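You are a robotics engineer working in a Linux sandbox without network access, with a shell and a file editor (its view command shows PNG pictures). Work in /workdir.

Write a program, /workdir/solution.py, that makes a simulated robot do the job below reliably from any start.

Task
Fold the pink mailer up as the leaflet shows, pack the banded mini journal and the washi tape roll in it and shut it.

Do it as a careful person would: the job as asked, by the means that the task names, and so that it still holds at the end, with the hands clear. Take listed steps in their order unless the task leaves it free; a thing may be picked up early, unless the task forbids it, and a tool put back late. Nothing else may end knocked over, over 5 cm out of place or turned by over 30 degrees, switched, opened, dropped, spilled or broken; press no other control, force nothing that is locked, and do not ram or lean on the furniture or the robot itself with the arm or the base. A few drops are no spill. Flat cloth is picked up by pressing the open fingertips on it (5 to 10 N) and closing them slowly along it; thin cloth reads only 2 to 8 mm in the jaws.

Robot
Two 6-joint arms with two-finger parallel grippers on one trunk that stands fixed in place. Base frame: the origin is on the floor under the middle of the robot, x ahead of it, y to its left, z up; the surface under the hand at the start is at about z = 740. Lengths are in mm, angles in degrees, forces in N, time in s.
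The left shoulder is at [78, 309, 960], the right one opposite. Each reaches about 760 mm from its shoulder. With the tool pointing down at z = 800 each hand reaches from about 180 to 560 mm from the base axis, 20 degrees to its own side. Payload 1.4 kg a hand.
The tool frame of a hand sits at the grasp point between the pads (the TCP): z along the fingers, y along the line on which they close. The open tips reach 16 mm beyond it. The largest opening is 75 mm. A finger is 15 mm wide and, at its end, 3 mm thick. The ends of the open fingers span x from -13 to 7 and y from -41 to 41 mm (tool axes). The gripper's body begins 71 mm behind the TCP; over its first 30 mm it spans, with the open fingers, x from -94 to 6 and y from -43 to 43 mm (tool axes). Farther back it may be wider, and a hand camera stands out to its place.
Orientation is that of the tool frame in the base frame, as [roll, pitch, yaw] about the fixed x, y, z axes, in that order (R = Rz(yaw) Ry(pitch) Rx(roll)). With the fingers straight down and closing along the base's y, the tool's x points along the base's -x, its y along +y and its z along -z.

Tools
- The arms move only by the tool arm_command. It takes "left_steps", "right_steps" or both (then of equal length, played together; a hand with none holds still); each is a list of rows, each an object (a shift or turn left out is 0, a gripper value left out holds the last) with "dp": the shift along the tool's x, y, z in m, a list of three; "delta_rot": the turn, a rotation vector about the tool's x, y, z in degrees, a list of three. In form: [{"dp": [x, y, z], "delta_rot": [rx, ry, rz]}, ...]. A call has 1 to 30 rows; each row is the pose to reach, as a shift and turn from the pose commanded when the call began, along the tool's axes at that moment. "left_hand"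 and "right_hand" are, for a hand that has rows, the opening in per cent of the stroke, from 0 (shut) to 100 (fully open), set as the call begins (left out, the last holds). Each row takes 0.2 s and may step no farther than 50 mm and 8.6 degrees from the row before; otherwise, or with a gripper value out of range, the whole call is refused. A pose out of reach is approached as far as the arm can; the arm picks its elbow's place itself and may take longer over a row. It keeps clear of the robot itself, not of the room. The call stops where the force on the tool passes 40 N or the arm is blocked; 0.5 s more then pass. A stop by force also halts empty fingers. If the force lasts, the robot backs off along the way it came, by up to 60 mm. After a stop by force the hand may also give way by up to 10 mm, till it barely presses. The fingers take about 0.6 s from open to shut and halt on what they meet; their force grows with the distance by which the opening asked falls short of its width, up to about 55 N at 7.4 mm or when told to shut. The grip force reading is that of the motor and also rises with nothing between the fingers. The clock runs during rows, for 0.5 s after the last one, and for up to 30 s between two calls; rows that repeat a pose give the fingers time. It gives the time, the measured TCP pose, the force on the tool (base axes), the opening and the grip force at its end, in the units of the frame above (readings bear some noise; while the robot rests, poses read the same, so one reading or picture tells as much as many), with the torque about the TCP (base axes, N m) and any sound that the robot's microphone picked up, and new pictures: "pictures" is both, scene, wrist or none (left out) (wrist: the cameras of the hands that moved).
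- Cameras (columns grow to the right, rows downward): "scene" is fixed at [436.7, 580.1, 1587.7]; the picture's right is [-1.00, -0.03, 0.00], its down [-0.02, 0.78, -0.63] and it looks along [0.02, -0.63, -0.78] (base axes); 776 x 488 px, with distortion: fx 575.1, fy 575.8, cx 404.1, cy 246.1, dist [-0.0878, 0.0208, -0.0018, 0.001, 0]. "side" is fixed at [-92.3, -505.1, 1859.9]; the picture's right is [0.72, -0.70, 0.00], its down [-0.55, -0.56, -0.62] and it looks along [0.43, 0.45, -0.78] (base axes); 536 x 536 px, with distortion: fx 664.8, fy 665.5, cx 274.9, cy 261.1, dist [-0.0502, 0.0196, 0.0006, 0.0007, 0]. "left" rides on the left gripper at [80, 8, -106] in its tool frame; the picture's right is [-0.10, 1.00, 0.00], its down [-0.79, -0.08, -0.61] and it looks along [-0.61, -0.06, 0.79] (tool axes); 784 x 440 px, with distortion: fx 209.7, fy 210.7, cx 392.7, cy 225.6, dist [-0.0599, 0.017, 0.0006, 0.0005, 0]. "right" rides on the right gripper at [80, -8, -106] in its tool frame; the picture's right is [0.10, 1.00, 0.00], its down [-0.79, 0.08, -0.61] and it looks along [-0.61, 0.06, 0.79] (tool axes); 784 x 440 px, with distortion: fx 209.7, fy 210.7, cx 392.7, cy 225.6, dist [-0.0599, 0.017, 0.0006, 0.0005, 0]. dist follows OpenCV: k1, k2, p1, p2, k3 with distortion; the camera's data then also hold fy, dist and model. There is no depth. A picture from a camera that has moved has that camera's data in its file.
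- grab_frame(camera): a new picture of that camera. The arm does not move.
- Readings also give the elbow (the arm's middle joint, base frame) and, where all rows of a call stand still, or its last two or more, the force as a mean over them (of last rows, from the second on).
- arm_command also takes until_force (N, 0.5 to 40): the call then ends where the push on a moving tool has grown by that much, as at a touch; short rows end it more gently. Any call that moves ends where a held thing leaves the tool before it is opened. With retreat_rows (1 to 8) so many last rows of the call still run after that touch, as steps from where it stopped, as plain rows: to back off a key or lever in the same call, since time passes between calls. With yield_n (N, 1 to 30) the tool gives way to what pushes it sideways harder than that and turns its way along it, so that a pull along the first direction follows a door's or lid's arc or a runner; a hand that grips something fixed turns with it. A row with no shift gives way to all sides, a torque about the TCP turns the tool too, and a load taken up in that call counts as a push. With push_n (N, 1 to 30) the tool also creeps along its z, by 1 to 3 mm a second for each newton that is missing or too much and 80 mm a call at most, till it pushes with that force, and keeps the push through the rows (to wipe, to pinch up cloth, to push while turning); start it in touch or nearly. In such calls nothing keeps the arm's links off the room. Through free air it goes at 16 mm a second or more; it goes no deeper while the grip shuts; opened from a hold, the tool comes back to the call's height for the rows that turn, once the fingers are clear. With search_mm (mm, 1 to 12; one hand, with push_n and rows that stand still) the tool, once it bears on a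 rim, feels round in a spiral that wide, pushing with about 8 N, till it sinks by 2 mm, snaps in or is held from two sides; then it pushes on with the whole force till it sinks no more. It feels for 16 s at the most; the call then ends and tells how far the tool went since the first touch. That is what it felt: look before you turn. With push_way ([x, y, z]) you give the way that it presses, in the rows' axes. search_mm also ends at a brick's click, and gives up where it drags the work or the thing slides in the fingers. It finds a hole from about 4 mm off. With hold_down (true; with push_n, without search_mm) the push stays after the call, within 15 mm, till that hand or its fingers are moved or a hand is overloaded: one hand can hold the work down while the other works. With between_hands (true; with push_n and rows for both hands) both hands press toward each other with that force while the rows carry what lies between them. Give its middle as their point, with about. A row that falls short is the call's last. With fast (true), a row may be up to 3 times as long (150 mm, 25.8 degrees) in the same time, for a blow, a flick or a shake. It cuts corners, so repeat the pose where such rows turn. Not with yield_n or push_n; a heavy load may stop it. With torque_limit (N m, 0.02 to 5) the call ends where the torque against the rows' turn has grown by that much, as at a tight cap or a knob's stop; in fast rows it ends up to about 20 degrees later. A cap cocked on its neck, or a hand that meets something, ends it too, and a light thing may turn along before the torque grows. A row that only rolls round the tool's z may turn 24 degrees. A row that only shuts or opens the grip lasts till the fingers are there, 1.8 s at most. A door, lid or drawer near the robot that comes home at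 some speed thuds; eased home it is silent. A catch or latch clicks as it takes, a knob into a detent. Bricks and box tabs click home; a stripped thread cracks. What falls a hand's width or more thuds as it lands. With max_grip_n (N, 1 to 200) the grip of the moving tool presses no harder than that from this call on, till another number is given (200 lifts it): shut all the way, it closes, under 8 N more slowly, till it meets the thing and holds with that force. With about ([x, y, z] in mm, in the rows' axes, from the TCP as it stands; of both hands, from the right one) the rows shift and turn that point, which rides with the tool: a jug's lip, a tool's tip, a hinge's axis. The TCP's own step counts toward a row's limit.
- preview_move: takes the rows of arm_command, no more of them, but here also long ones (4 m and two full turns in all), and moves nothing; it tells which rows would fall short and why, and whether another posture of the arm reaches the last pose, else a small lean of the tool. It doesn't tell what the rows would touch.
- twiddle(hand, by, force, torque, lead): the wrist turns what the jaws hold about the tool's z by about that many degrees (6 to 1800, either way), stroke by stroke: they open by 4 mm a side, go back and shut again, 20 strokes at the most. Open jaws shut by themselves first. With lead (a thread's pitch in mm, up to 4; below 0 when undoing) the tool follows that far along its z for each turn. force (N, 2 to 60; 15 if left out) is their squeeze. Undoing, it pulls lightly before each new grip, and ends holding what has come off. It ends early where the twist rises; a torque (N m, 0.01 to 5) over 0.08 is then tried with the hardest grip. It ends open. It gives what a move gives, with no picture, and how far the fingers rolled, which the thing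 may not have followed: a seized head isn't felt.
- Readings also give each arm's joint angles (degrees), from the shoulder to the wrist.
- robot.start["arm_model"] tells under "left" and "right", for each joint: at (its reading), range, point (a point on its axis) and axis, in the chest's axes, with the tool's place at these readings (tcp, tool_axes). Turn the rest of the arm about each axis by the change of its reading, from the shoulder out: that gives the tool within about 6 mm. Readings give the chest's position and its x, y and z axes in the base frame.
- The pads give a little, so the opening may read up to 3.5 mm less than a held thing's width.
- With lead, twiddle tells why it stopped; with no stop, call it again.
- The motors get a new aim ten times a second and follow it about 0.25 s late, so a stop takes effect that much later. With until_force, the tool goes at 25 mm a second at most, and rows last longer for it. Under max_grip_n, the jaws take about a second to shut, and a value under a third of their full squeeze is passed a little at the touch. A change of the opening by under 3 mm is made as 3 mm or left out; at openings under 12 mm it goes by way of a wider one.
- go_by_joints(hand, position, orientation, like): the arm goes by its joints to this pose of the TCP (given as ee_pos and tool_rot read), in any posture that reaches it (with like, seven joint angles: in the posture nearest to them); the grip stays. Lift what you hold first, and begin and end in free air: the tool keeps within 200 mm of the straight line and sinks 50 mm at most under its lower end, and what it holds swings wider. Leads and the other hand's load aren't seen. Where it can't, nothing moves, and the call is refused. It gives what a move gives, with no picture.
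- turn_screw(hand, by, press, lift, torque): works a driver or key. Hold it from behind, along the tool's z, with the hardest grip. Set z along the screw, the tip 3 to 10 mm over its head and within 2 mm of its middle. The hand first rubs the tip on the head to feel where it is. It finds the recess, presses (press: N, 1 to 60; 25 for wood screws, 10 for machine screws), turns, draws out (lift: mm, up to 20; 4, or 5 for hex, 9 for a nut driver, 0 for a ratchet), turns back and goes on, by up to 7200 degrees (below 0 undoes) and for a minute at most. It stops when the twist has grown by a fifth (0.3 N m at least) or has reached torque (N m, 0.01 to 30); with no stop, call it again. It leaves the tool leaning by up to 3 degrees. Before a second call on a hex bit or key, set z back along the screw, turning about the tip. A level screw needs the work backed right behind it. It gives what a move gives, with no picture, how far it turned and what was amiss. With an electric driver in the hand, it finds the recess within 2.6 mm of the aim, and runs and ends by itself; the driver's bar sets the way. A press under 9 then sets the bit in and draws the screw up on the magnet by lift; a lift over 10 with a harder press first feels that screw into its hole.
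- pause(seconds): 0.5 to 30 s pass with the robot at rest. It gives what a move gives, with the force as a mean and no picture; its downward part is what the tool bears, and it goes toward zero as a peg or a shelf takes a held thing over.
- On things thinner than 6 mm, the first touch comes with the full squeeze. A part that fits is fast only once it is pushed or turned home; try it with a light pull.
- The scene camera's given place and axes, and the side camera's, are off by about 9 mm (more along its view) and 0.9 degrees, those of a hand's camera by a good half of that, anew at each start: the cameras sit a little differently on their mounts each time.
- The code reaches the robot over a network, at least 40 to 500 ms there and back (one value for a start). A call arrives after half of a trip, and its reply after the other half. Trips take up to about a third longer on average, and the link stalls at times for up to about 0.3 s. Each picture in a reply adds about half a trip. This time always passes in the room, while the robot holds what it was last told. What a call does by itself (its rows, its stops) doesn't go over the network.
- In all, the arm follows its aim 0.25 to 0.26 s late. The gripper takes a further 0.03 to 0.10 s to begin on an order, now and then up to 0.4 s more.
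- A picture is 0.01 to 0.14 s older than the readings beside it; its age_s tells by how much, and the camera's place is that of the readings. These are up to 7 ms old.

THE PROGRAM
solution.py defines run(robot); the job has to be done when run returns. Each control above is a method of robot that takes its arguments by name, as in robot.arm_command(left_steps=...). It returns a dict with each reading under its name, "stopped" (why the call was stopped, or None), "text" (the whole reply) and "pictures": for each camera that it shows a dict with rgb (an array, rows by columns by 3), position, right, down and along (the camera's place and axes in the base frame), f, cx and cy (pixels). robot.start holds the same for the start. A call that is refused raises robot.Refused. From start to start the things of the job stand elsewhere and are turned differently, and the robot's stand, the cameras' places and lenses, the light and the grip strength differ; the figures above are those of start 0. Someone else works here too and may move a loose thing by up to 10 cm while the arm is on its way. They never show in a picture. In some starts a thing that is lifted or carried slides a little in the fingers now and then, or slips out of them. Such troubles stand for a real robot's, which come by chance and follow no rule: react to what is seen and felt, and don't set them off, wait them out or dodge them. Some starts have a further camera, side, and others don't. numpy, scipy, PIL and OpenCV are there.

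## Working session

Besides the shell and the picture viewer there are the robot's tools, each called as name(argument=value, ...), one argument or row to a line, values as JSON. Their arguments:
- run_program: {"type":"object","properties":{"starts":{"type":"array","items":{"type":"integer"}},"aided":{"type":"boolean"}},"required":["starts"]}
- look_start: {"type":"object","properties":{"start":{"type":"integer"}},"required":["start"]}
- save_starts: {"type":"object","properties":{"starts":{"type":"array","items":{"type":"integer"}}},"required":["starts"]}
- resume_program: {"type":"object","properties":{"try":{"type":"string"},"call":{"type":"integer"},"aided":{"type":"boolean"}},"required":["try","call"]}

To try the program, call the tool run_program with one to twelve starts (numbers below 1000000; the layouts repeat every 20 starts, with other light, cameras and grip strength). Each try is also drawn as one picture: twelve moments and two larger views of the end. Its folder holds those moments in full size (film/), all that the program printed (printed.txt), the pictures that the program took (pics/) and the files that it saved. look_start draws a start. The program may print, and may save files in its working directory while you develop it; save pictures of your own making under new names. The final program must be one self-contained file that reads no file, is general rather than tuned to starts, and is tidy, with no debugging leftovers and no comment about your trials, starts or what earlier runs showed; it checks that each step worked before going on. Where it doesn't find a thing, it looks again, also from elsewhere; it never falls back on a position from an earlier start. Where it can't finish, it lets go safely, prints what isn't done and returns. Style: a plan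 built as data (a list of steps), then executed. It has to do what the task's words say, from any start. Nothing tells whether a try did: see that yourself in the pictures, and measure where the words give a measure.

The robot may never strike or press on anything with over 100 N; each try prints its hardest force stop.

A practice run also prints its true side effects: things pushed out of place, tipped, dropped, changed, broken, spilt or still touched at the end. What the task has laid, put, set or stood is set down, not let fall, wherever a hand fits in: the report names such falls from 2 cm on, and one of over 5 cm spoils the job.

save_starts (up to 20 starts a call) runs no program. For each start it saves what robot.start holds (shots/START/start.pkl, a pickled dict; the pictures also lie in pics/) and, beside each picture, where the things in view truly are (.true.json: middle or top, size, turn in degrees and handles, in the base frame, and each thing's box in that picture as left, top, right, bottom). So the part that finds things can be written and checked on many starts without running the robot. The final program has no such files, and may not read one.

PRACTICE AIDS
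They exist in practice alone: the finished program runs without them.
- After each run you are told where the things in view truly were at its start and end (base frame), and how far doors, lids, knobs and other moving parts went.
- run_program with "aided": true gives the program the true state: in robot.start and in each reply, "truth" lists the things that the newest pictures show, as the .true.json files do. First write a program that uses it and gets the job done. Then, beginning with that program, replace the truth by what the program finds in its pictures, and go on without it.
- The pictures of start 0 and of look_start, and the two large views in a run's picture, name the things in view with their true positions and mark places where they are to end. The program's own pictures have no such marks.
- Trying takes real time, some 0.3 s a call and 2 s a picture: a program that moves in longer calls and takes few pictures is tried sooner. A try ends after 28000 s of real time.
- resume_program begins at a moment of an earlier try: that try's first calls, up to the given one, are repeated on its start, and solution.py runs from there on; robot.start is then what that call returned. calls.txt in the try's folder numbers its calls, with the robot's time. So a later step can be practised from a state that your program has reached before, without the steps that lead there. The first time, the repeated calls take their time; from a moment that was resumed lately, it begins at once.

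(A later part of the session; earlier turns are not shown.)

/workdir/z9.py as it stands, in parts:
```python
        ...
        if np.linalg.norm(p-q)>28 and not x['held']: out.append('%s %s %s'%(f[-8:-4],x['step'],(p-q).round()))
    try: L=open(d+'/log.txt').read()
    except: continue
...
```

```bash
cd /workdir; cat src/a_core.py
```

```text
import re
from collections import Counter, namedtuple
from contextlib import suppress
from functools import cached_property
from itertools import product

import cv2
import numpy as np
from scipy.linalg import block_diag, expm
from scipy.spatial import cKDTree
from scipy.spatial.transform import Rotation

TABLE = 740.0
HANDS = ('left', 'right')
SIDE = {'left': -1, 'right': 1}
OTHER = {'left': 'right', 'right': 'left'}


class Trouble(Exception):
    """A step did not go as it should."""


# ---------------------------------------------------------------- frames

def rot(x=0.0, y=0.0, z=0.0):
    """Rigid motion that turns by a rotation vector in degrees."""
    T = np.eye(4)
    T[:3, :3] = cv2.Rodrigues(np.radians([x, y, z]))[0]
    return T


def shift(x=0.0, y=0.0, z=0.0):
    T = np.eye(4)
    T[:3, 3] = x, y, z
    return T


def turn_of(T):
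    return np.degrees(Rotation.from_matrix(T[..., :3, :3]).as_rotvec())


def nudged(T, step):
    """T shifted by step[:3] and turned about its own origin by step[3:], both along the outer axes."""
    return shift(*(T[:3, 3] + step[:3])) @ rot(*step[3:]) @ shift(*-T[:3, 3]) @ T


def gap(A, B):
    """The step that nudges A onto B."""
    return np.r_[B[:3, 3] - A[:3, 3], turn_of(B[:3, :3] @ A[:3, :3].T)]


def apply(T, points):
    return np.asarray(points, float) @ T[:3, :3].T + T[:3, 3]


def on_table(x, y, yaw):
    return shift(x, y, TABLE) @ rot(z=yaw)


def place_of(T):
    return np.array([T[0, 3], T[1, 3], np.degrees(np.arctan2(T[1, 0], T[0, 0]))])


def sin(degrees):
    return np.sin(np.radians(degrees))


def cos(degrees):
    return np.cos(np.radians(degrees))


inv = np.linalg.inv


# ---------------------------------------------------------------- the arms

DOWN = np.diag([-1.0, 1, -1, 1])
JOINT_LOW = np.array([-148, -88, 2, -88, 2, -118.0])
JOINT_HIGH = np.array([173, 118, 175, 88, 178, 118.0])
JOINT_REST = np.array([0, 0, 90, 90, 90, 0.0])
STIFFNESS = np.array([80, 80, 80, 10, 10, 10.0]) * 1000
FLEX = np.array([0.05, 0.05, 0.05, 0.43, 0.6, 0.43]) / 1000
PIVOTS = np.array([[60, 0, 919.1], [80, 0, 960], [80, 0, 1224], [325, 0, 1284], [325, 0, 1210], [325, 0, 1210]])
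TCP_AT_REST = np.array([281, 0, 1043.7])
WRIST = np.array([-44, 0, -166.3])
TIP = np.array([7.0, 0, 16])
BEAM = np.array([[-100, -400, 800], [172, 400, 895]])
SHOULDER = np.array([70, 300, 945])
STROKE = 75.0


def forward(hand, q):
    """Tool pose at joint angles q, with each joint's pivot and axis."""
    s = -SIDE[hand]
    axes = np.array([[0, 0, -s], [0, 1, 0], [0, 1, 0], [0, 1, 0], [s, 0, 0], [0, 0, s]], float)
    T, pivots, turned = np.eye(4), [], []
    for pivot, axis, angle in zip(PIVOTS + [0, 300 * s, 0], axes, q - JOINT_REST):
        pivots.append(apply(T, pivot))
        turned.append(T[:3, :3] @ axis)
        T = T @ shift(*pivot) @ rot(*axis * angle) @ shift(*-pivot)
    return T @ shift(*TCP_AT_REST + [0, 300 * s, 0]) @ DOWN, np.array(pivots), np.array(turned)


def inverse(hand, T):
    """Joint angles for tool poses T, and the reach that the arm has to spare there."""
    s = -SIDE[hand]
    R = T[..., :3, :3]
    wrist = T[..., :3, 3] + R @ WRIST - [60, 300 * s, 960]
    swing = np.arctan2(wrist[..., 1], wrist[..., 0])
    c, n = np.cos(swing)[..., None], np.sin(swing)[..., None]
    Q = R @ DOWN[:3, :3]
    out, across = c * Q[..., 0, :] + n * Q[..., 1, :], c * Q[..., 1, :] - n * Q[..., 0, :]
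    pitch = np.arctan2(out[..., 2], Q[..., 2, 2])
    x = np.hypot(wrist[..., 0], wrist[..., 1]) - 20 + 74 * np.sin(pitch)
    z = wrist[..., 2] + 74 * np.cos(pitch)
    upper, fore, span = 264, np.hypot(245, 60), np.hypot(x, z)
    bend = np.arccos(np.clip((span ** 2 - upper ** 2 - fore ** 2) / (2 * upper * fore), -1, 1))
    shoulder = np.arctan2(x, z) - np.arctan2(fore * np.sin(bend), upper + fore * np.cos(bend))
    elbow = bend + np.arctan2(60, 245)
    q = [-s * swing, shoulder, elbow, pitch - shoulder - elbow + np.pi,
         np.pi / 2 - s * np.arcsin(np.clip(across[..., 2], -1, 1)), s * np.arctan2(across[..., 0], across[..., 1])]
    return np.degrees(np.stack(q, -1)), upper + fore - span


def joint_torques(hand, q, push):
    """The torques in N mm with which the joints exert the wrench push, and those that the arm's weight puts on them."""
    T, pivots, axes = forward(hand, q)
    weights = ((12, pivots[1:3].mean(0), 2), (8.3, pivots[2:4].mean(0), 3), (8, pivots[4], 4), (6, apply(T, [-44, 0, -90]), 6))
    moments = sum(np.cross(at - pivots, [0, 0, -weight]) * (np.arange(6) < joints)[:, None] for weight, at, joints in weights)
    return np.sum(axes * (np.cross(T[:3, 3] - pivots, push[:3]) + push[3:]), 1), np.sum(axes * moments, 1)


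def digging(hand, T, way):
    """By how much friction presses a fingertip that slides along way into the table, for each newton of it."""
    T, pivots, axes = forward(hand, inverse(hand, T)[0])
    speeds = np.cross(axes, apply(T, TIP) - pivots)
    give = speeds[:, 2] / STIFFNESS @ speeds
    return give @ way / give[2]


def hand_shape(width):
    """The gripper, its camera and the wrist as balls (x, y, z, radius) in the tool frame."""
    balls = []
    for z, back, thick in ((14, -2, 3), (7, -11, 4), (0, -20, 5), (-11, -35, 8), (-22, -50, 12), (-33, -98, 15), (-48, -98, 20)):
        r = thick / 2
        for x in np.linspace(back + r, 7 - r, 2 + int((7 - back) / 12)):
            balls += [(x, s * (width / 2 + r), z - r + 2, r) for s in (-1, 1)]
    balls += [(x, y, -86, 16) for x in np.linspace(-80, -8, 4) for y in np.linspace(-29, 29, 4)]
    balls += [(x, 0, -120, 8) for x in (5, 20, 35, 50, 65)]
    return np.array(balls + [(86, 0, -118, 19), (-44, 0, -125, 34), (-44, 0, -166, 42)])


BULK = hand_shape(STROKE)[-24:]


def arm_shape(hand, q, width):
    T, pivots, axes = forward(hand, q)
    balls = hand_shape(width)
    balls[:, :3] = apply(T, balls[:, :3])
    motor = [np.r_[pivots[4] + axes[4] * -SIDE[hand] * k, 36] for k in (35, 65)]
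    forearm = [np.r_[pivots[3] + (pivots[2] - pivots[3]) * k, 40] for k in np.linspace(0, 1, 6)]
    return np.vstack([balls, motor, forearm])


def off_block(points, block):
    """How far points lie outside a block between two corners; below zero inside it."""
    beyond = np.maximum(block[0] - points, points - block[1])
    return np.linalg.norm(np.maximum(beyond, 0), axis=-1) + np.minimum(beyond.max(-1), 0)


def off_trunk(points):
    """How far points lie from the beam that bears the arms, and from the shoulders."""
    x, y, z = np.moveaxis(points, -1, 0)
    return np.minimum(off_block(points, BEAM), np.linalg.norm(np.stack([x, np.abs(y), z], -1) - SHOULDER, axis=-1) - 65)


def bulk(poses):
    """The balls of the gripper's body, the camera and the wrist at these poses: their places and radii."""
    return np.einsum('...ij,kj->...ki', poses[..., :3, :3], BULK[:, :3]) + poses[..., None, :3, 3], BULK[:, 3]


def leeways(hand, poses):
    """How easily an arm takes each of these poses, in degrees or the like; below zero it can't."""
    poses = np.asarray(poses)
    (q, spare), (points, radii) = inverse(hand, poses), bulk(poses)
    return np.min([(q - JOINT_LOW).min(-1), (JOINT_HIGH - q).min(-1), spare / 2, (off_trunk(points) - radii).min(-1) / 3], 0)


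def leeway(hand, poses):
    return leeways(hand, poses).min()


class Arm:
    """What is known of one arm: its calibration, its last command and its last readings."""

    def __init__(self, hand, reply):
        self.hand = hand
        self.calibrate(np.zeros(18))
        self.lag = np.zeros(6)
        self.read(reply)
        self.forget()

    def calibrate(self, errors):
        """errors: of the arm's foot, of its joints' zeros and of its camera's mount, six of each."""
        foot = shift(*PIVOTS[0] - [0, 300 * SIDE[self.hand], 0])
        self.errors, self.zero = errors, errors[6:12]
        self.foot, self.mount = nudged(foot, errors[:6]) @ inv(foot), nudged(np.eye(4), errors[12:])

    def read(self, reply):
        self.reading = shift(*reply[self.hand + '_ee_pos'])
        self.reading[:3, :3] = Rotation.from_euler('xyz', reply[self.hand + '_tool_rot'], degrees=True).as_matrix()
        self.q = inverse(self.hand, self.reading)[0]
        self.width = reply[self.hand + '_width']
        self.force = np.array(reply[self.hand + '_contact_force'])

    def forget(self):
        """Take the place where the arm stands as its command."""
        self.push, self.agreed = np.zeros(6), False
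        self.command, self.aim = self.reading.copy(), self.pose

    def bend(self, q, push):
        exerted, weight = joint_torques(self.hand, q, push)
        return self.zero + FLEX * (weight - exerted)

    def place(self, q, push=np.zeros(6)):
        """Where the tool truly is when the joints read q."""
        return self.foot @ forward(self.hand, q + self.bend(q, push))[0]

    def joints(self, T, push=np.zeros(6)):
        """What the joints read when the tool truly is at T."""
        q = inverse(self.hand, inv(self.foot) @ T)[0]
        return q - self.bend(q, push)

    @property
    def pose(self):
        return self.place(self.q, self.push)

    def pushed(self, force):
        """The waypoint where the tool is aimed, with force added to its push."""
        return self.aim, self.push + pushing(self.aim, force)[1]

    def order(self, aim, push):
        """The command under which the soft joints hold the tool at aim while it exerts the wrench push."""
        q = self.joints(aim, push)
        q = q + np.degrees(joint_torques(self.hand, q, push)[0] / STIFFNESS) + self.lag
        return forward(self.hand, np.clip(q, JOINT_LOW, JOINT_HIGH))[0]


def pushing(T, force, at=TIP):
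    """A waypoint where the tool exerts force (base axes) at its point at."""
    force = np.asarray(force, float)
    return T, np.r_[force, np.cross(T[:3, :3] @ at, force)]


class Rig:
    """Moves the two arms in true base coordinates."""

    def __init__(self, robot):
        self.robot = robot
        self.reply = robot.start
        self.clicks = 0
        self.arms = {hand: Arm(hand, robot.start) for hand in HANDS}

    def __getitem__(self, hand):
        return self.arms[hand]

    def take(self, reply):
        self.reply = reply
        self.clicks += sum(line.count('click') for line in reply['text'].splitlines() if line.startswith('heard'))
        for arm in self.arms.values():
            arm.read(reply)

    def wait(self, seconds):
        self.take(self.robot.pause(seconds=seconds))

    def rows(self, paths, speed, spin):
        """Cut the paths, which have equally many waypoints, into rows (command, aim, push) that keep time."""
        rows = {hand: [(self[hand].command, self[hand].aim, self[hand].push)] for hand in paths}
        for points in zip(*paths.values()):
            legs, count = {}, 1
            for hand, point in zip(paths, points):
                command, aim, push = rows[hand][-1]
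                goal, wrench = point if isinstance(point, tuple) else (point, np.zeros(6))
                step, pace = gap(aim, goal), gap(command, self[hand].order(goal, wrench))
                count = max(np.linalg.norm(step[:3]) / (0.2 * speed), np.linalg.norm(step[3:]) / (0.2 * spin),
                            np.linalg.norm(pace[:3]) / min(40, 8 + 0.2 * speed), np.linalg.norm(pace[3:]) / 7, count)
                legs[hand] = aim, step, push, wrench, gap(self[hand].order(aim, push), command)
            for k in np.linspace(0, 1, int(np.ceil(count)) + 1)[1:]:
                for hand, (aim, step, push, wrench, slack) in legs.items():
                    T, w = nudged(aim, step * k), push + (wrench - push) * k
                    rows[hand].append((nudged(self[hand].order(T, w), slack * (1 - k)), T, w))
        return {hand: part[1:] for hand, part in rows.items()}

    def move(self, paths, speed=100, spin=30, dwell=0, width=None, **options):
        """Follow waypoints {hand: [pose or pushing(...)]} in straight lines; True if nothing stopped the arms."""
        longest = max(map(len, paths.values()))
        rows = self.rows({hand: path + path[-1:] * (longest - len(path)) for hand, path in paths.items()}, speed, spin)
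        count = max(map(len, rows.values()))
        for hand, part in rows.items():
            rows[hand] = part + part[-1:] * dwell
            if width is not None:
                options[hand + '_hand'] = float(np.clip(width / STROKE * 100, 0, 100))
        for first in range(0, count + dwell, 30):
            for hand, part in rows.items():
                steps = [inv(self[hand].command) @ row[0] for row in part[first:first + 30]]
                options[hand + '_steps'] = [{'dp': (D[:3, 3] / 1000).tolist(), 'delta_rot': turn_of(D).tolist()} for D in steps]
            self.take(self.robot.arm_command(**options))
            for hand, part in rows.items():
                self[hand].command, self[hand].aim, self[hand].push = part[first:first + 30][-1]
            why = self.reply['stopped']
            if why or 'out of reach' in self.reply['text']:
                self.recover(rows)
                if why and 'left the tool' in why:
                    done = min(first + int(re.search(r'row (\d+)', why + ' row 1').group(1)), count + dwell) - 1
                    return self.move({hand: [row[1:] for row in part[done:]] for hand, part in rows.items()}, speed, spin)
                return False
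        return True

    def recover(self, moved):
        """After a stop all commands lapse: a hand that stood pressing presses again."""
        lapsed = [arm for arm in self.arms.values() if self.reply['stopped'] or arm.hand in moved]
        pressing = {arm.hand: [(arm.aim, arm.push)] for arm in lapsed if arm.hand not in moved and arm.push.any()}
        for arm in lapsed:
            self.agree(arm.hand)
        if pressing:
            self.move(pressing, speed=60)

    def agree(self, hand):
        """Command the pose where the arm stands in full, so that the robot counts later steps from the same pose."""
        arm = self[hand]
        arm.forget()
        with suppress(self.robot.Refused):
            turn = Rotation.from_matrix(arm.command[:3, :3]).as_euler('xyz', degrees=True)
            self.take(self.robot.go_by_joints(hand=hand, position=arm.command[:3, 3].tolist(), orientation=turn.tolist(), like=self.reply[hand + '_joint angles']))
            arm.agreed = True
        print('  agreed', hand, arm.agreed, gap(arm.command, arm.reading), self.reply['stopped'])  #dev

    def learn_lag(self, hand, gain=0.8):
        arm = self[hand]
        miss = arm.joints(arm.aim, arm.push) - arm.q
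        arm.lag = np.clip(arm.lag + gain * miss, -5, 5)
        return np.linalg.norm(apply(arm.pose, TIP) - apply(arm.aim, TIP))

    def settle(self, hand, within=1.5):
        """In free air, bring the fingertips to where they are aimed."""
        for _ in range(3):
            if self.learn_lag(hand) < within:
                break
            self.move({hand: [self[hand].aim]})

    def clearance(self, hand, path, things):
        """At each of the joint angles in path, the room that the arm has from things, the table, the beam and the other arm."""
        other = self[OTHER[hand]]
        far, room = arm_shape(other.hand, inverse(other.hand, other.pose)[0], other.width), []
        for q in path:
            balls = arm_shape(hand, q, self[hand].width)
            at, radius = balls[:, :3], balls[:, 3]
            between = np.linalg.norm(at[:, None] - far[:, :3], axis=2) - far[:, 3] - 15
            room.append(np.min([things(at), at[:, 2] - TABLE - 5, off_trunk(at), between.min(1)] - radius, 1))
        return np.array(room)

    def route(self, hand, goal, things):
        """Joint angles along a way to goal that keeps clear, or at least as clear as its ends are."""
        start, out = self[hand].aim, -SIDE[hand]
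        ends = [inverse(hand, T)[0] for T in (start, goal)]
        first, last = self.clearance(hand, ends, things) - 2

        def detours(T):
            moves = [(0, 0, 0), (0, 0, 35), -45 * T[:3, 2], (0, 30 * out, 10), (0, 65 * out, 12), (0, 50 * out, 35), (0, 0, 80),
                     (0, 90 * out, 60), (30, 0, 140), (-50, 60 * out, 120), (20, 140 * out, 120), (0, 60 * out, 220)]
            return [(np.abs(m).sum(), inverse(hand, shift(*m) @ T)[0]) for m in moves if not any(m) or leeway(hand, [shift(*m) @ T]) > 0]

        best = None
        for (_, a), (_, b) in sorted(product(detours(start), detours(goal)), key=lambda pair: pair[0][0] + pair[1][0]):
            knots = ends[0], a, b, ends[1]
            path = [q for p, r in zip(knots, knots[1:]) for q in np.linspace(p, r, 1 + int(np.ceil(np.abs(r - p).max() / 3)))[1:]]
            path = path or ends[1:]
            gone = np.cumsum(np.abs(np.diff([ends[0]] + path, axis=0)).max(1))[:, None]
            wanted = np.minimum(18, np.minimum(first + gone / 2, last + (gone[-1] - gone) / 2))
            lack = (wanted - self.clearance(hand, path, things)).max()
            if best is None or lack < best[0]:
                best = lack, path
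            if lack <= 0:
                break
        (best[0] > 0 or min(*first, *last) < 0) and print('  route lack %.0f' % best[0], first + 2, last + 2)  #dev
        return best[1]

    def travel(self, hand, goal, things, width=None):
        """Take a hand through free air to the pose goal; things gives the room round points."""
        if leeway(hand, [goal]) < -4:
            raise Trouble('the %s hand cannot reach its place' % hand)
        if not self[hand].agreed:
            self.agree(hand)
        poses, path = [forward(hand, q)[0] for q in self.route(hand, goal, things)], [self[hand].aim]
        for T, following in zip(poses, poses[1:]):
            step = gap(path[-1], following)
            if np.linalg.norm(step[:3]) > 38 or np.linalg.norm(step[3:]) > 7:
                path.append(T)
        if not self.move({hand: path[1:] + poses[-1:]}, speed=200, spin=36, width=width):
            raise Trouble('the %s arm was stopped on its way' % hand)
        self.learn_lag(hand)
```

```bash
cd /workdir; cat src/b_model.py; sed -n 1,300p src/c_vision.py
```

```text
# ---------------------------------------------------------------- the mailer
# Its frame: origin in the middle of the floor, x to the right, y toward the lid.
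# A panel's frame: x along its crease, y away from it, z out of its inner face.

CARD = 3.0


def crease(x, y, heading):
    return shift(x, y) @ rot(z=heading - 90)


def mirrored(half):
    return half + [(-x, y) for x, y in half[::-1]]


def panel_table():
    """name: (parent, crease in the parent's frame, outline)"""
    ear = [(3.5, 0), (3.5, 45), (6.5, 48), (39.5, 48), (54.5, 22), (56, 0)]
    wing = [(3.5, 0), (6.5, 13), (16.5, 28), (32.5, 41), (45.5, 49.5), (75.5, 49.5), (92.5, 0)]
    table = {
        'floor': (None, shift(z=CARD / 2), mirrored([(88.3, -51.5), (88.3, 51.5)])),
        'front': ('floor', crease(0, -51.5, -90), mirrored([(85, 0), (85, 57.5), (10, 57.5), (7, 50.5), (2, 47.7)])),
        'back': ('floor', crease(0, 51.5, 90), mirrored([(85, 0), (85, 58)])),
        'lid': ('back', crease(0, 58, 90), mirrored([(77, 0), (77, 100)])),
        'flap': ('lid', crease(0, 100, 90), mirrored([(73, 0), (73, 31.5), (70.3, 41.5), (63, 48.8), (53, 51.5)]))}
    for side, s in SIDE.items():
        out = 90 - 90 * s
        table.update({
            side + ' front ear': ('front', crease(-85 * s, 0, 180 - out), [(s * x, y) for x, y in ear]),
            side + ' back ear': ('back', crease(85 * s, 0, out), [(-s * x, y) for x, y in ear]),
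            side + ' wing': ('lid', crease(77 * s, 0, out), [(-s * x, y) for x, y in wing]),
            side + ' outer': ('floor', crease(88.3 * s, 0, out), mirrored([(53, 0), (53, 57.9)])),
            side + ' top': (side + ' outer', crease(0, 57.9, 90), mirrored([(49, 0), (49, 6.9)])),
            side + ' inner': (side + ' top', crease(0, 6.9, 90), mirrored([(49, 0), (45.5, 56.9), (8.5, 56.9), (8.5, 59.9)]))})
    return table


PANELS = panel_table()
CREASES = [name for name in PANELS if name != 'floor']


def dots_on(outline, step=7):
    outline = np.array(outline, np.float32)
    grid = np.mgrid[-90:91:step, -52:101:step].reshape(2, -1).T
    inside = [p for p in grid if cv2.pointPolygonTest(outline, (float(p[0]), float(p[1])), False) > 0]
    rim = [p for a, b in zip(outline, np.roll(outline, 1, 0)) for p in np.linspace(a, b, 2 + int(np.linalg.norm(b - a) / step))]
    dots = np.array(inside + rim)
    return np.c_[dots, np.zeros(len(dots))]


CORNERS = {name: np.c_[outline, np.zeros(len(outline))] for name, (_, _, outline) in PANELS.items()}
DOTS = {name: dots_on(outline) for name, (_, _, outline) in PANELS.items()}


class Mailer:
    """Where the mailer lies and how far each crease is folded."""

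    def __init__(self, frame, angles=None):
        self.frame = frame
        self.angles = dict(angles or dict.fromkeys(CREASES, 0.0))

    def folded(self, changes):
        return Mailer(self.frame, {**self.angles, **changes})

    def placed(self, x, y, yaw, pitch=0, roll=0, lift=0):
        """The same mailer at a stance: its lowest corner is lift above the table."""
        box = Mailer(rot(z=yaw) @ rot(y=roll) @ rot(x=pitch), self.angles)
        box.frame = shift(x, y, TABLE + CARD / 2 + lift - box.corners()[:, 2].min()) @ box.frame
        return box

    def stance(self):
        pitch, roll, yaw = Rotation.from_matrix(self.frame[:3, :3]).as_euler('xyz', degrees=True)
        return np.array([*self.frame[:2, 3], yaw, pitch, roll, self.corners()[:, 2].min() - TABLE - CARD / 2])

    def toward(self, other, share):
        angles = {name: angle + share * (other.angles[name] - angle) for name, angle in self.angles.items()}
        return Mailer(self.frame, angles).placed(*self.stance() + share * (other.stance() - self.stance()))

    def hinge(self, name):
        """The frame that a panel would have with its own crease flat."""
        parent, place, _ = PANELS[name]
        return (self.frame if parent is None else self.panel(parent)) @ place

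    def panel(self, name):
        return self.hinge(name) @ rot(x=self.angles.get(name, 0))

    def panels(self):
        frames = {None: self.frame}
        for name, (parent, place, _) in PANELS.items():
            frames[name] = frames[parent] @ place @ rot(x=self.angles.get(name, 0))
        return frames

    def dots(self, table=DOTS):
        frames = self.panels()
        return np.vstack([apply(frames[name], table[name]) for name in PANELS])

    def corners(self):
        return self.dots(CORNERS)

    def corners_of(self, name):
        return apply(self.panel(name), CORNERS[name])


def upright(angle, lean, camera):
    """Tool turn in a crease's frame: the fingers lie in the plane at angle about the crease, the wrist
    leans toward the camera's side by lean, and that side is +x or -x."""
    T = np.eye(4)
    T[:3, 2] = -camera * sin(lean), -cos(lean), 0
    T[:3, 0] = camera * cos(lean), -sin(lean), 0
    T[:3, 1] = np.cross(T[:3, 2], T[:3, 0])
    return rot(x=angle) @ T


def leaning(hand, heading, lean, spin=0):
    """Tool turn in the mailer's frame: the wrist leans to the front (heading 0) or to the hand's own side (90);
    the camera is on that side, turned further by spin."""
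    return rot(z=heading * SIDE[hand]) @ rot(x=lean) @ rot(z=90 + spin * SIDE[hand]) @ DOWN


def tip_at(point, turn, across=0.0):
    """Tool pose with a fingertip, across off the tool's middle, at point."""
    return shift(*point) @ turn @ shift(*-(TIP + [0, across, 0]))


def polar(along, radius, angle):
    return np.array([along, radius * cos(angle), radius * sin(angle)])


# ---------------------------------------------------------------- seeing the mailer

NAMES = list(PANELS)
FACE = 1.5
GRID = np.array([100, 60])
PINK, BRIGHT, BLUE = range(3)
TONES = np.float32([[0.6, -1, 0.4], [1 / 3, 1 / 3, 1 / 3], [-1, 0, 1]]).T


def panel_masks():
    masks = np.zeros((len(NAMES), 170, 201), np.uint8)
    for mask, name in zip(masks, NAMES):
        cv2.fillPoly(mask, [np.round((CORNERS[name][:, :2] + GRID) * 16).astype(np.int32)], 1, shift=4)
    return masks > 0


def rim_samples(step=5.0):
    """Points along each panel's outline: panel, place, outward direction, and the crease that lies there or -1."""
    flat, rows = Mailer(np.eye(4)).panels(), []
    for k, name in enumerate(NAMES):
        outline = CORNERS[name][:, :2]
        sense = np.sign(cv2.contourArea(outline.astype(np.float32), True))
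        kin = [(other, other) for other in CREASES if PANELS[other][0] == name] + [(PANELS[name][0], name)] * (k > 0)
        for a, b in zip(outline, np.roll(outline, -1, 0)):
            length = np.linalg.norm(b - a)
            out = sense * np.array([b[1] - a[1], a[0] - b[0], 0]) / length
            for share in (np.arange(int(length / step) - 1) + 1) / max(1, int(length / step)):
                point, fold = np.r_[a + (b - a) * share, 0], -1
                for other, owner in kin:
                    beyond = apply(inv(flat[other]) @ flat[name], point + 0.5 * out)[:2]
                    if cv2.pointPolygonTest(CORNERS[other][:, :2].astype(np.float32), tuple(map(float, beyond)), False) > 0:
                        fold = NAMES.index(owner)
                rows.append((k, point, out, fold))
    return [np.array(column) for column in zip(*rows)]


def lineage():
    """[panel, crease] is True where the panel turns with that crease."""
    table = np.eye(len(NAMES), dtype=bool)
    for k, name in enumerate(NAMES[1:], 1):
        table[k] |= table[NAMES.index(PANELS[name][0])]
    return table[:, 1:]


MASKS, CARRIED = panel_masks(), lineage()
RIM_PANEL, RIM_POINT, RIM_OUT, RIM_FOLD = rim_samples()
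SPLITS = np.cumsum([len(CORNERS[name]) for name in NAMES])[:-1]


def unit(v):
    return v / np.linalg.norm(v, axis=-1, keepdims=True)


def given_pose(picture):
    T = shift(*picture['position'])
    T[:3, :3] = Rotation.from_matrix(np.array([picture[axis] for axis in ('right', 'down', 'along')]).T).as_matrix()
    return T


class View:
    """A picture, where it was taken from and how surely (a covariance), and the balls of the robot that hide things.
    Its tones are counted from white, those of the bare table."""

    def __init__(self, picture, pose, doubt, balls, white=None):
        self.picture, self.pose, self.doubt, self.balls = picture, pose, doubt, balls
        logs = cv2.GaussianBlur(np.log(picture['rgb'].astype(np.float32) + 8), (0, 0), 0.7)
        self.tones, self.size = logs @ TONES, np.array(logs.shape[1::-1])
        self.white = self.table_tones() if white is None else white
        self.tones -= self.white

    def table_tones(self):
        table = np.mgrid[250:500:12, -350:450:12, TABLE:TABLE + 1].reshape(3, -1).T
        table = self.sample(self.project(table[self.shows(table)])[None])[0] if self.shows(table).sum() > 60 else self.tones[::8, ::8].reshape(-1, 3)
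        table = table[table[:, BRIGHT] > np.percentile(table[:, BRIGHT], 80) - 0.5]
        return np.median(table[table[:, PINK] < np.percentile(table[:, PINK], 15) + 0.08], 0)

    def project(self, points):
        local = (points - self.pose[:3, 3]) @ self.pose[:3, :3]
        x, y = np.moveaxis(local[..., :2] / np.maximum(local[..., 2:], 1), -1, 0)
        (k1, k2, p1, p2, k3), r, p = self.picture['dist'], np.minimum(x * x + y * y, 7), self.picture
        grow = 1 + r * (k1 + r * (k2 + r * k3))
        return np.stack([p['f'] * (x * grow + 2 * p1 * x * y + p2 * (r + 2 * x * x)) + p['cx'],
                         p['fy'] * (y * grow + p1 * (r + 2 * y * y) + 2 * p2 * x * y) + p['cy']], -1)

    def sample(self, pixels):
        return cv2.remap(self.tones, pixels.astype(np.float32), None, cv2.INTER_LINEAR, borderMode=cv2.BORDER_REPLICATE)

    def shows(self, points):
        """Which points lie in the picture and are not behind the robot."""
        pixels, rays, middles = self.project(points), points - self.pose[:3, 3], self.balls[:, :3] - self.pose[:3, 3]
        along = unit(rays) @ middles.T
        near = np.sum(middles ** 2, 1) - along ** 2 < self.balls[:, 3] ** 2
        blocked = near & (along > 0) & (along < np.linalg.norm(rays, axis=1)[:, None] + 15)
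        return (pixels > 5).all(1) & (pixels < self.size - 6).all(1) & (rays @ self.pose[:3, 2] > 25) & ~blocked.any(1)

    def cast(self, frames, points):
        """How far before each point [panel, point] the line of sight meets a panel; -inf where it doesn't."""
        origin = np.einsum('kji,kj->ki', frames[:, :3, :3], self.pose[:3, 3] - frames[:, :3, 3])[:, None]
        rays = points - self.pose[:3, 3]
        local = rays @ frames[:, :3, :3]
        share = (FACE * np.sign(origin[..., 2]) - origin[..., 2]) / (local[..., 2] + 1e-9)
        cell = np.clip(origin[..., :2] + local[..., :2] * share[..., None] + GRID + 0.5, 0, [200, 169]).astype(int)
        met = MASKS[np.arange(len(frames))[:, None], cell[..., 1], cell[..., 0]] & (share > 0)
        return np.where(met, (1 - share) * np.linalg.norm(rays, axis=1), -np.inf)

    def edges(self, box):
        """The edges that the mailer should show: rim samples, their places, pixels and normals, and which are its outline."""
        frames = frames_of(box)
        R, origin = frames[RIM_PANEL, :3, :3], frames[RIM_PANEL, :3, 3]
        side = np.sign(np.sum((self.pose[:3, 3] - origin) * R[..., 2], 1))
        bend = np.array([0] + [box.angles[name] for name in CREASES] + [0])[RIM_FOLD] * side
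        local = RIM_POINT - RIM_OUT * FACE * np.tan(np.radians(np.clip(bend, 0, 130) / 2))[:, None]
        points = origin + np.einsum('nij,nj->ni', R, local) + R[..., 2] * (FACE * side)[:, None]
        sight = points - self.pose[:3, 3]
        facing = -side * np.sum(unit(sight) * R[..., 2], 1)
        index = np.flatnonzero((facing > 0.15) & ((RIM_FOLD < 0) | (np.abs(bend) > 25)))
        index = index[self.shows(points[index])]
        points, sight, R = points[index], sight[index], R[index]
        out = np.einsum('nij,nj->ni', R, RIM_OUT[index])
        along = np.cross(out, R[..., 2])
        across = unit(np.cross(along, sight))
        across *= np.sign(np.sum(across * out, 1))[:, None] * np.linalg.norm(sight, axis=1)[:, None] / self.picture['f']
        inside, outside = (self.cast(frames, points + across * k) for k in (-2, 3))
        own = RIM_PANEL[index], np.arange(len(index))
        hidden = inside.max(0) > inside[own] + 0.5
        outside[own] = -np.inf
        behind = outside.argmax(0)
        backed = np.isfinite(outside.max(0))
        level = np.abs(np.sum(frames[behind, :3, 2] * R[..., 2], 1)) > 0.93
        covered = (outside.max(0) > 4) & (RIM_FOLD[index] < 0)
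        keep = ~hidden & ~covered & ~(backed & level & (outside.max(0) > -12))
        pixels = self.project(points)
        normals = unit(self.project(points + along) - pixels) @ [[0, 1], [-1, 0]]
        normals *= np.sign(np.sum(normals * (self.project(points + across) - pixels), 1))[:, None]
        return index[keep], points[keep], pixels[keep], normals[keep], ~backed[keep]

    def match(self, pixels, normals, outline, reach):
        """Search across each edge for the picture's own: how far out it lies, and how clear it is."""
        if not len(pixels):
            return np.zeros(0), np.zeros(0)
        steps = np.arange(-reach - 2.5, reach + 2.6, 0.5)
        across = pixels[:, None] + steps[:, None] * normals[:, None]
        aside = (normals @ [[0, 1.5], [-1.5, 0]])[:, None]
        tones = sum(self.sample(across + k * aside) for k in (-1, 0, 1)) / 3
        fall, offsets = tones[:, 2:-8] - tones[:, 8:-2], steps[5:-5]
        pink = pinkness(tones[:, :-10])
        clear = np.where(outline[:, None], fall[..., PINK] / 0.2, (np.abs(fall[..., BRIGHT]) + fall[..., PINK]) / 0.3) * pink
        rows, best = np.arange(len(pixels)), np.argmax(np.tanh(clear) * (1 - 0.5 * (offsets / reach) ** 2), 1)
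        for _ in range(3):
            best = np.clip(best + np.argmax([clear[rows, np.clip(best + k, 0, len(offsets) - 1)] for k in (-1, 0, 1)], 0) - 1, 1, len(offsets) - 2)
        a, b, c = (clear[rows, best + k] for k in (-1, 0, 1))
        peak = offsets[best] + np.clip(0.25 * (a - c) / np.minimum(a - 2 * b + c, -1e-6), -0.5, 0.5)
        return peak, np.clip((b - 0.25) / 0.4, 0, 1)

    @cached_property
    def votes(self):
        """At half size: 1 where the picture is pink, -1 where it isn't, 0 behind the robot."""
        votes = 2 * pinkness(self.tones[::2, ::2]) - 1
        rays = self.balls[:, :3] - self.pose[:3, 3]
        ahead = unit(rays) @ self.pose[:3, 2] > 0.35
        across = unit(np.cross(rays, self.pose[:3, 2] + 1e-6))
        ways = np.array([across * cos(a) + np.cross(unit(rays), across) * sin(a) for a in range(0, 360, 40)])
        for rim in self.project(self.balls[:, :3] + ways * self.balls[:, 3:]).transpose(1, 0, 2)[ahead]:
            cv2.fillConvexPoly(votes, np.int32(np.clip(rim / 2, -3000, 3000)), 0)
        return votes

    def overlap(self, corners):
        """How much more pink than other colours the panels with these corners cover, in pixels."""
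        mask, pixels = np.zeros(self.votes.shape, np.uint8), np.int32(np.clip(self.project(corners), -4000, 4000) * 4)
        for outline in np.split(pixels, SPLITS):
            cv2.fillPoly(mask, [outline], 1, shift=3)
        return 4 * cv2.mean(self.votes, mask)[0] * cv2.countNonZero(mask)

    def support(self, box):
        """How many points of the mailer's outline should be seen, and how many of them are."""
        _, _, pixels, normals, outline = self.edges(box)
        offsets, clear = self.match(pixels[outline], normals[outline], outline[outline], 4)
        return np.array([outline.sum(), np.sum((clear > 0.3) & (np.abs(offsets) < 2))])


def ramp(values, none, full):
    return np.clip((values - none) / (full - none), 0, 1)


def pinkness(tones):
    return ramp(tones[..., PINK], 0.06, 0.18)


def rosy(tones):
    return ramp(tones[..., PINK], 0.02, 0.13) * ramp(tones[..., BLUE], 0.1, -0.05)


def tinted(tones):
    return ramp(tones[..., PINK], 0.02, 0.1)


def table_top(tones):
    return np.maximum(pinkness(tones), ramp(tones[..., BRIGHT], -0.9, -0.6) * ramp(tones[..., BLUE], -0.45, -0.25))


def sky_blue(tones):
    return ramp(tones[..., BLUE], 0.15, 0.3) * ramp(tones[..., PINK], 0.06, 0.02) * ramp(tones[..., BRIGHT], -1.2, -0.9)


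def green(tones):
    return ramp(tones[..., PINK], -0.03, -0.07)


def plain(tones):
    return 1 - tinted(tones) - sky_blue(tones)


def navy(tones):
    return ramp(tones[..., BRIGHT], -0.35, -0.65) * ramp(np.abs(tones[..., PINK] - 0.11), 0.1, 0.06) * ramp(tones[..., BLUE], -0.1, 0.05)


def evidence(views, likeness, grid, screen=None, inside=False):
    """How the views vote on a colour at a grid of points. What lies in line with the mailer screen is passed over;
    inside it, only what lies behind its panels."""
    votes, points = 0, grid.reshape(-1, 3)
    for view in views:
        shown = view.shows(points)
        if screen is not None:
            shown &= view.cast(frames_of(screen), points).max(0) <= (0 if inside else -np.inf)
        votes = votes + (2 * likeness(view.sample(view.project(grid))) - 1) * shown.reshape(grid.shape[:2])
    return votes


def scan(views, likeness, parts, middle, span, cell, yaws, screen=None):
    """Search the table round middle for a thing. Its parts are (sign, dots): dots that have its colour, or that lack it.
    Gives how well the views, each adding up to 1, bear out the weakest part at the best place, and that place."""
    dots = np.vstack([part for _, part in parts])
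    rim, count = int(np.hypot(*dots[:, :2].T).max() / cell) + 1, int(span / cell)
    steps = np.arange(-count - rim, count + rim + 1) * cell
    grid = np.stack(np.meshgrid(middle[0] + steps, middle[1] + steps, [TABLE], indexing='ij'), -1)[:, :, 0]
    maps = {height: evidence(views, likeness, grid + (0, 0, height), screen) for height in set(dots[:, 2])}

    def agreement(part, yaw):
        cells = np.round(apply(rot(z=yaw), part)[:, :2] / cell).astype(int) + rim
        return sum(maps[height][i:i + 2 * count + 1, k:k + 2 * count + 1] for (i, k), height in zip(cells, part[:, 2])) / len(part)

    found = []
    for yaw in yaws:
        scores = np.array([sign * agreement(part, yaw) for sign, part in parts])
        score = (2 * scores.min(0) + scores.mean(0)) / 3
        i, k = np.unravel_index(score.argmax(), score.shape)
        found.append((score[i, k], (*grid[i + rim, k + rim, :2], yaw)))
    return max(found)


def ring(radius, x=0, y=0):
    return np.array([(x + radius * cos(a), y + radius * sin(a), 0) for a in np.linspace(0, 360, 4 + int(radius), endpoint=False)])


def line(*corners):
    return np.array([(*p, 0) for a, b in zip(corners, corners[1:]) for p in np.linspace(a, b, 10)])


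def oblong(x, y):
    return line((-x, -y), (x, -y), (x, y), (-x, y), (-x, -y))


class Pattern:
    """How a thing's top looks, and how finely it has to be sought."""

    def __init__(self, likeness, parts, yaws, cell):
        self.likeness, self.parts, self.yaws, self.cell = likeness, parts, yaws, cell

    def seek(self, views, height, middle, span, screen):
        """How clearly the views show it at this height, and its frame on the table."""
        parts = [(sign, part + (0, 0, height)) for sign, part in self.parts]
        _, place = scan(views, self.likeness, parts, middle, span, self.cell, self.yaws, screen)
        score, place = scan(views, self.likeness, parts, place, 3 * self.cell, 0.4 * self.cell, place[2] + np.arange(-6, 7, 1.5), screen)
        return score, on_table(*place)


def on_leaflet(xs, ys):
    return np.array([(x, y * cos(LEAFLET_SLOPE), y * sin(LEAFLET_SLOPE)) for x in xs for y in ys])


LEAFLET_SLOPE = 59
PATTERNS = {
    'leaflet': Pattern(tinted, [(1, on_leaflet((-172, -135, -98, -38, 0, 38, 87, 183), (36, 62))), (1, on_leaflet((-150, -120, -15, 15, 120, 150), (135,))),
                                (-1, on_leaflet((-195, -75, -60, 62, 205), (36, 62, 135))), (-1, on_leaflet(range(-180, 181, 30), (4, 94)))], range(-150, -29, 4), 8),
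    'board': Pattern(navy, [(1, oblong(46, 86)), (1, oblong(41, 80)), (-1, oblong(55, 95))], range(0, 180, 5), 4),
    'tape': Pattern(sky_blue, [(1, ring(18.3)), (-1, ring(9)), (-1, ring(27))], [0], 2),
    'back cover': Pattern(green, [(1, oblong(11, 31)), (1, line((-22, -33), (-22, 33))), (-1, line((18.3, -33), (18.3, 33))),
                                  (-1, line((-20, -43), (20, -43))), (-1, line((-20, 43), (20, 43)))], range(0, 360, 8), 2.5),
    'cover': Pattern(rosy, [(1, line((18.3, -33), (18.3, 33))), (1, ring(6, 2, 4.5)), (-1, line((-20, -30), (-20, 30))),
                            (-1, line((-15, 24), (11, 24), (11, 33))), (-1, line((-15, -18), (11, -18), (11, -33)))], range(0, 360, 8), 2.5)}


def flat_doubt(distance, angle):
    """The doubt of a mailer that lies on the table and whose creases are known."""
    return np.r_[distance, distance, 1e-3, 1e-3, 1e-3, angle, [1e-3] * len(CREASES)]


def find(box, views):
```

```bash
cd /workdir; cat src/dev.py | cut -c1-220; grep -c "left the tool" runs/12[0-6]_start*/log.txt | tr '\n' ' ' | sed 's/runs\///g; s/_start/:/g; s/\/log.txt//g'
```

```text
# ---------------------------------------------------------------- development only
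import pickle, os, sys, time, builtins, traceback
np.set_printoptions(precision=1, suppress=True, linewidth=200)
def print(*a):
    with open('log.txt','a') as f: builtins.print(*a,file=f)
def things(r):
    t=r.get('truth')
    if isinstance(t,dict): t=t.get('things',t)
    return {x['name']:x for x in t or []}
def tname(n):
    return 'pink mailer '+{'front':'front wall','back':'back wall','lid':'lid','flap':'tuck flap'}.get(n,n.replace('wing','lid wing').replace('outer','outer wall').replace('inner','inner wall').replace('top','wall top'))
def short(n): return ''.join(w[0] for w in n.split()) if ' ' in n else n
def true_box(t,box):
    from scipy.optimize import least_squares
    known=[n for n in CREASES if tname(n) in t]; ang={n:t[tname(n)]['now'] if n in known else box.angles[n] for n in CREASES}
    free=[n for n in CREASES if n not in known]
    def make(x): return Mailer(nudged(box.frame,x[:6]),{**ang,**{n:ang[n]+v for n,v in zip(free,x[6:])}})
    def res(x):
        M=make(x); P=M.panels(); r=[0.02*x]
        if 'pink mailer' in t: r.append(apply(M.frame,[0,0,1.5])-t['pink mailer']['centre']-[0,0,0.3])
        for n in known:
            c=t[tname(n)]; H=P[n]; p=np.array(c['pivot'])-H[:3,3]+[0,0,0.3]; ax=np.array(c['axis'])
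            r+=[(p@H[:3,1:3])*0.7,60*np.cross(ax,H[:3,0])]
        return np.concatenate(r)
    return make(least_squares(res,np.zeros(6+len(free)),diff_step=None,x_scale=1,max_nfev=6).x),known
class Spy:
    def __init__(s,robot,n=0): s.r=robot; s.n=n; s.start=robot.start; s.Refused=robot.Refused; s.truth={}
    def __getattr__(s,k):
        def f(**a):
            r=getattr(s.r,k)(**a); s.n+=1
            if k=='grab_frame': s.truth.update(things(r))
            if r.get('stopped'):
                h='left' if 'left hand' in r['stopped'] else 'right'; print(s.n,'STOP',r['stopped'][:70] if 'left the tool' in r['stopped'] else (r['stopped'][:260],r[h+'_ee_pos'],r[h+'_contact_force'],r[h+'_joint angles
            for l in r['text'].split('\n'):
                if 'out of reach' in l:
                    h=l.split()[0]; print(s.n,'!! out of reach',h,l[l.find('(row'):][:90],r.get(h+'_ee_pos'),r.get(h+'_tool_rot'))
                elif 'sound' in l or 'heard' in l: print(s.n,'!!',l[:150])
            return r
        return f
def pack_view(v): return dict(pic={**{k:x for k,x in v.picture.items() if k!='rgb'}},png=cv2.imencode('.png',v.picture['rgb'])[1],pose=v.pose.copy(),doubt=v.doubt,balls=v.balls,white=v.white)
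PEEK=''; CHEAT=True
class DevJob(Job):
    def __init__(s,robot,state=None):
        if state: Eyes.__init__=lambda e,rig: setattr(e,'rig',rig)
        Job.__init__(s,Spy(robot)); s.gauge=np.eye(4); s.step=''; s.hold=None; s.cheats=0
        if state:
            d=pickle.load(open('/workdir/runs/%s/st_%d.pkl'%state,'rb')); s.rig.robot.n=state[1]
            for h in HANDS: s.rig[h].agreed=True; s.rig[h].__dict__.update(d[h])
            s.box=s.seen=Mailer(d['frame'],d['angles']); s.__dict__.update(d['more']); s.eyes.__dict__.update(d['eyes'])
        raw=s.eyes.views
        def views(*a,**k):
            s.rig.robot.truth={}; V=raw(*a,**k); s.shots=[pack_view(v) for v in V]; return V
        s.eyes.views=views
    def mark(s,tag=''):
        n=s.rig.robot.n; d={h:s.rig[h].__dict__ for h in HANDS}
        d.update(frame=s.box.frame,angles=s.box.angles,more={k:v for k,v in s.__dict__.items() if k not in ('rig','box','seen','eyes','shots','hold')}|{'hold':s.hold and (s.hold[0].__name__,)+s.hold[1:]},eyes={k:v for k,
        pickle.dump(d,open('st_%d.pkl'%n,'wb')); print('MARK',n,tag,'t=%.0f'%s.rig.reply['time'],s.box.stance().round().astype(int),' '.join('%s=%.0f'%(short(n),a) for n,a in s.box.angles.items() if abs(a)>2))
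    def true(s):
        M,known=true_box(s.rig.robot.truth,Mailer(inv(s.gauge)@s.box.frame,s.box.angles)); return Mailer(s.gauge@M.frame,M.angles),known
    def diff(s,M,known,all=None,least=2.5):
        o=['%s%s%.0f%s'%(short(n),'=' if n in known else '~',M.angles[n],'' if all else '(%.0f)'%s.box.angles[n]) for n in (all or CREASES) if all or abs(M.angles[n]-s.box.angles[n])>=least]
        d=gap(np.eye(4),inv(s.box.frame)@M.frame)
        if np.abs(d).max()>=1.5: o.append('off %s'%d.round().astype(int))
        return o,d
    def peek(s,tag='',hand=None,cam='scene',all=None):
        o=[]
        if PEEK=='all' or s.step in PEEK.split():
            s.rig.robot.truth={}
            for c in cam.split(): s.rig.robot.grab_frame(camera=c)
            o=s.diff(*s.true(),all)[0]
        for h in (hand or '').split():
            a=s.rig[h]; R=s.box.frame[:3,:3].T
            o.append('| err %s F %s w %.1f'%(R@(apply(a.pose,TIP)-apply(a.aim,TIP)),R@a.force,a.width))
        print(' ',s.rig.robot.n,tag,' '.join(o))
    def survey(s):
        Job.survey(s)
        if s.rig.robot.truth:
            s.gauge=np.eye(4); M=true_box(s.rig.robot.truth,s.box)[0]; M=true_box(s.rig.robot.truth,M)[0].placed(*place_of(M.frame)); s.gauge=s.box.frame@inv(M.frame); print('  gauge',place_of(s.box.frame)-place_of(M.fra
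    def look(s,hand=None):
        prior,before,grips=s.box,s.seen,dict(s.grips)
        try: Job.look(s,hand)
        except Trouble: s.note(prior,before,grips,hand,'LOST'); raise
        s.note(prior,before,grips,hand,'JUMP %s'%(place_of(s.box.frame)-place_of(prior.frame)) if np.linalg.norm(gap(prior.frame,s.box.frame))>25 else '')
    def note(s,prior,before,grips,hand,tag):
        if not s.rig.robot.truth: return
        M,known=s.true(); o,d=s.diff(M,known,least=4); n=s.rig.robot.n
        pickle.dump(dict(shots=s.shots,prior=(prior.frame,prior.angles),before=(before.frame,before.angles),true=(M.frame,M.angles),known=known,held=bool(grips),grip=next((s.rig[h].pose for h in grips),None),hand=hand,st
        e={k:np.linalg.norm(M.corners_of(k)-s.box.corners_of(k),axis=1).max() for k in known+['floor']}; k=max(e,key=e.get); far=e['floor']>5
        print(' ',n,'look %.0f %s'%(e[k],short(k)),' '.join(o),tag,'CHEAT'*bool(CHEAT and e[k]>7))
        if CHEAT and e[k]>7:
            s.cheats+=1; s.box=Mailer(M.frame if far else s.box.frame,M.angles)
            if not s.grips: s.box=s.box.placed(*place_of(s.box.frame))
            s.seen=s.box; s.grips={h:(k,inv(s.box.panel(k))@s.rig[h].pose) for h,(k,_) in s.grips.items()}
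def play(robot,state=None,first=None,last=None):
    j=DevJob(robot,state); names=[p.title for p in PLAN]; t0=time.time(); j.troubles=[]
    i0=names.index(first) if first else 0; i1=names.index(last)+1 if last else len(PLAN)
    if isinstance(j.hold,tuple): j.hold=(getattr(Job,j.hold[0]),)+j.hold[1:]
    plan=[p._replace(action=(DevJob.survey,)) if p.title=='survey' else p for p in PLAN[i0:i1]]
    try:
        SETUP(j); left=execute(j,plan); t=j.rig.robot.truth
        builtins.print('LEFT '+left[0].title if left else 'done',j.troubles,j.cheats,'cheats',j.rig.clicks,'clicks %.0fs'%(time.time()-t0))
    except Exception as e:
        print(traceback.format_exc()[-900:]); builtins.print('CRASH',j.step,j.rig.robot.n,repr(e)[:80]); j.eyes.views()
def SETUP(j): pass
120:21:2 120:22:0 120:24:2 120:25:3 120:26:0 120:27:0 120:28:0 120:29:2 120:30:3 120:31:1 121:27:0 122:28:0 123:31:0 124:21:1 124:24:7 124:26:4 124:27:1 124:32:0 124:33:1 124:34:2 124:35:3 125:27:0 126:36:4 126:37:0 126:38:3 126:39:1 126:41:1 126:43:2 126:45:0 126:46:1 
```

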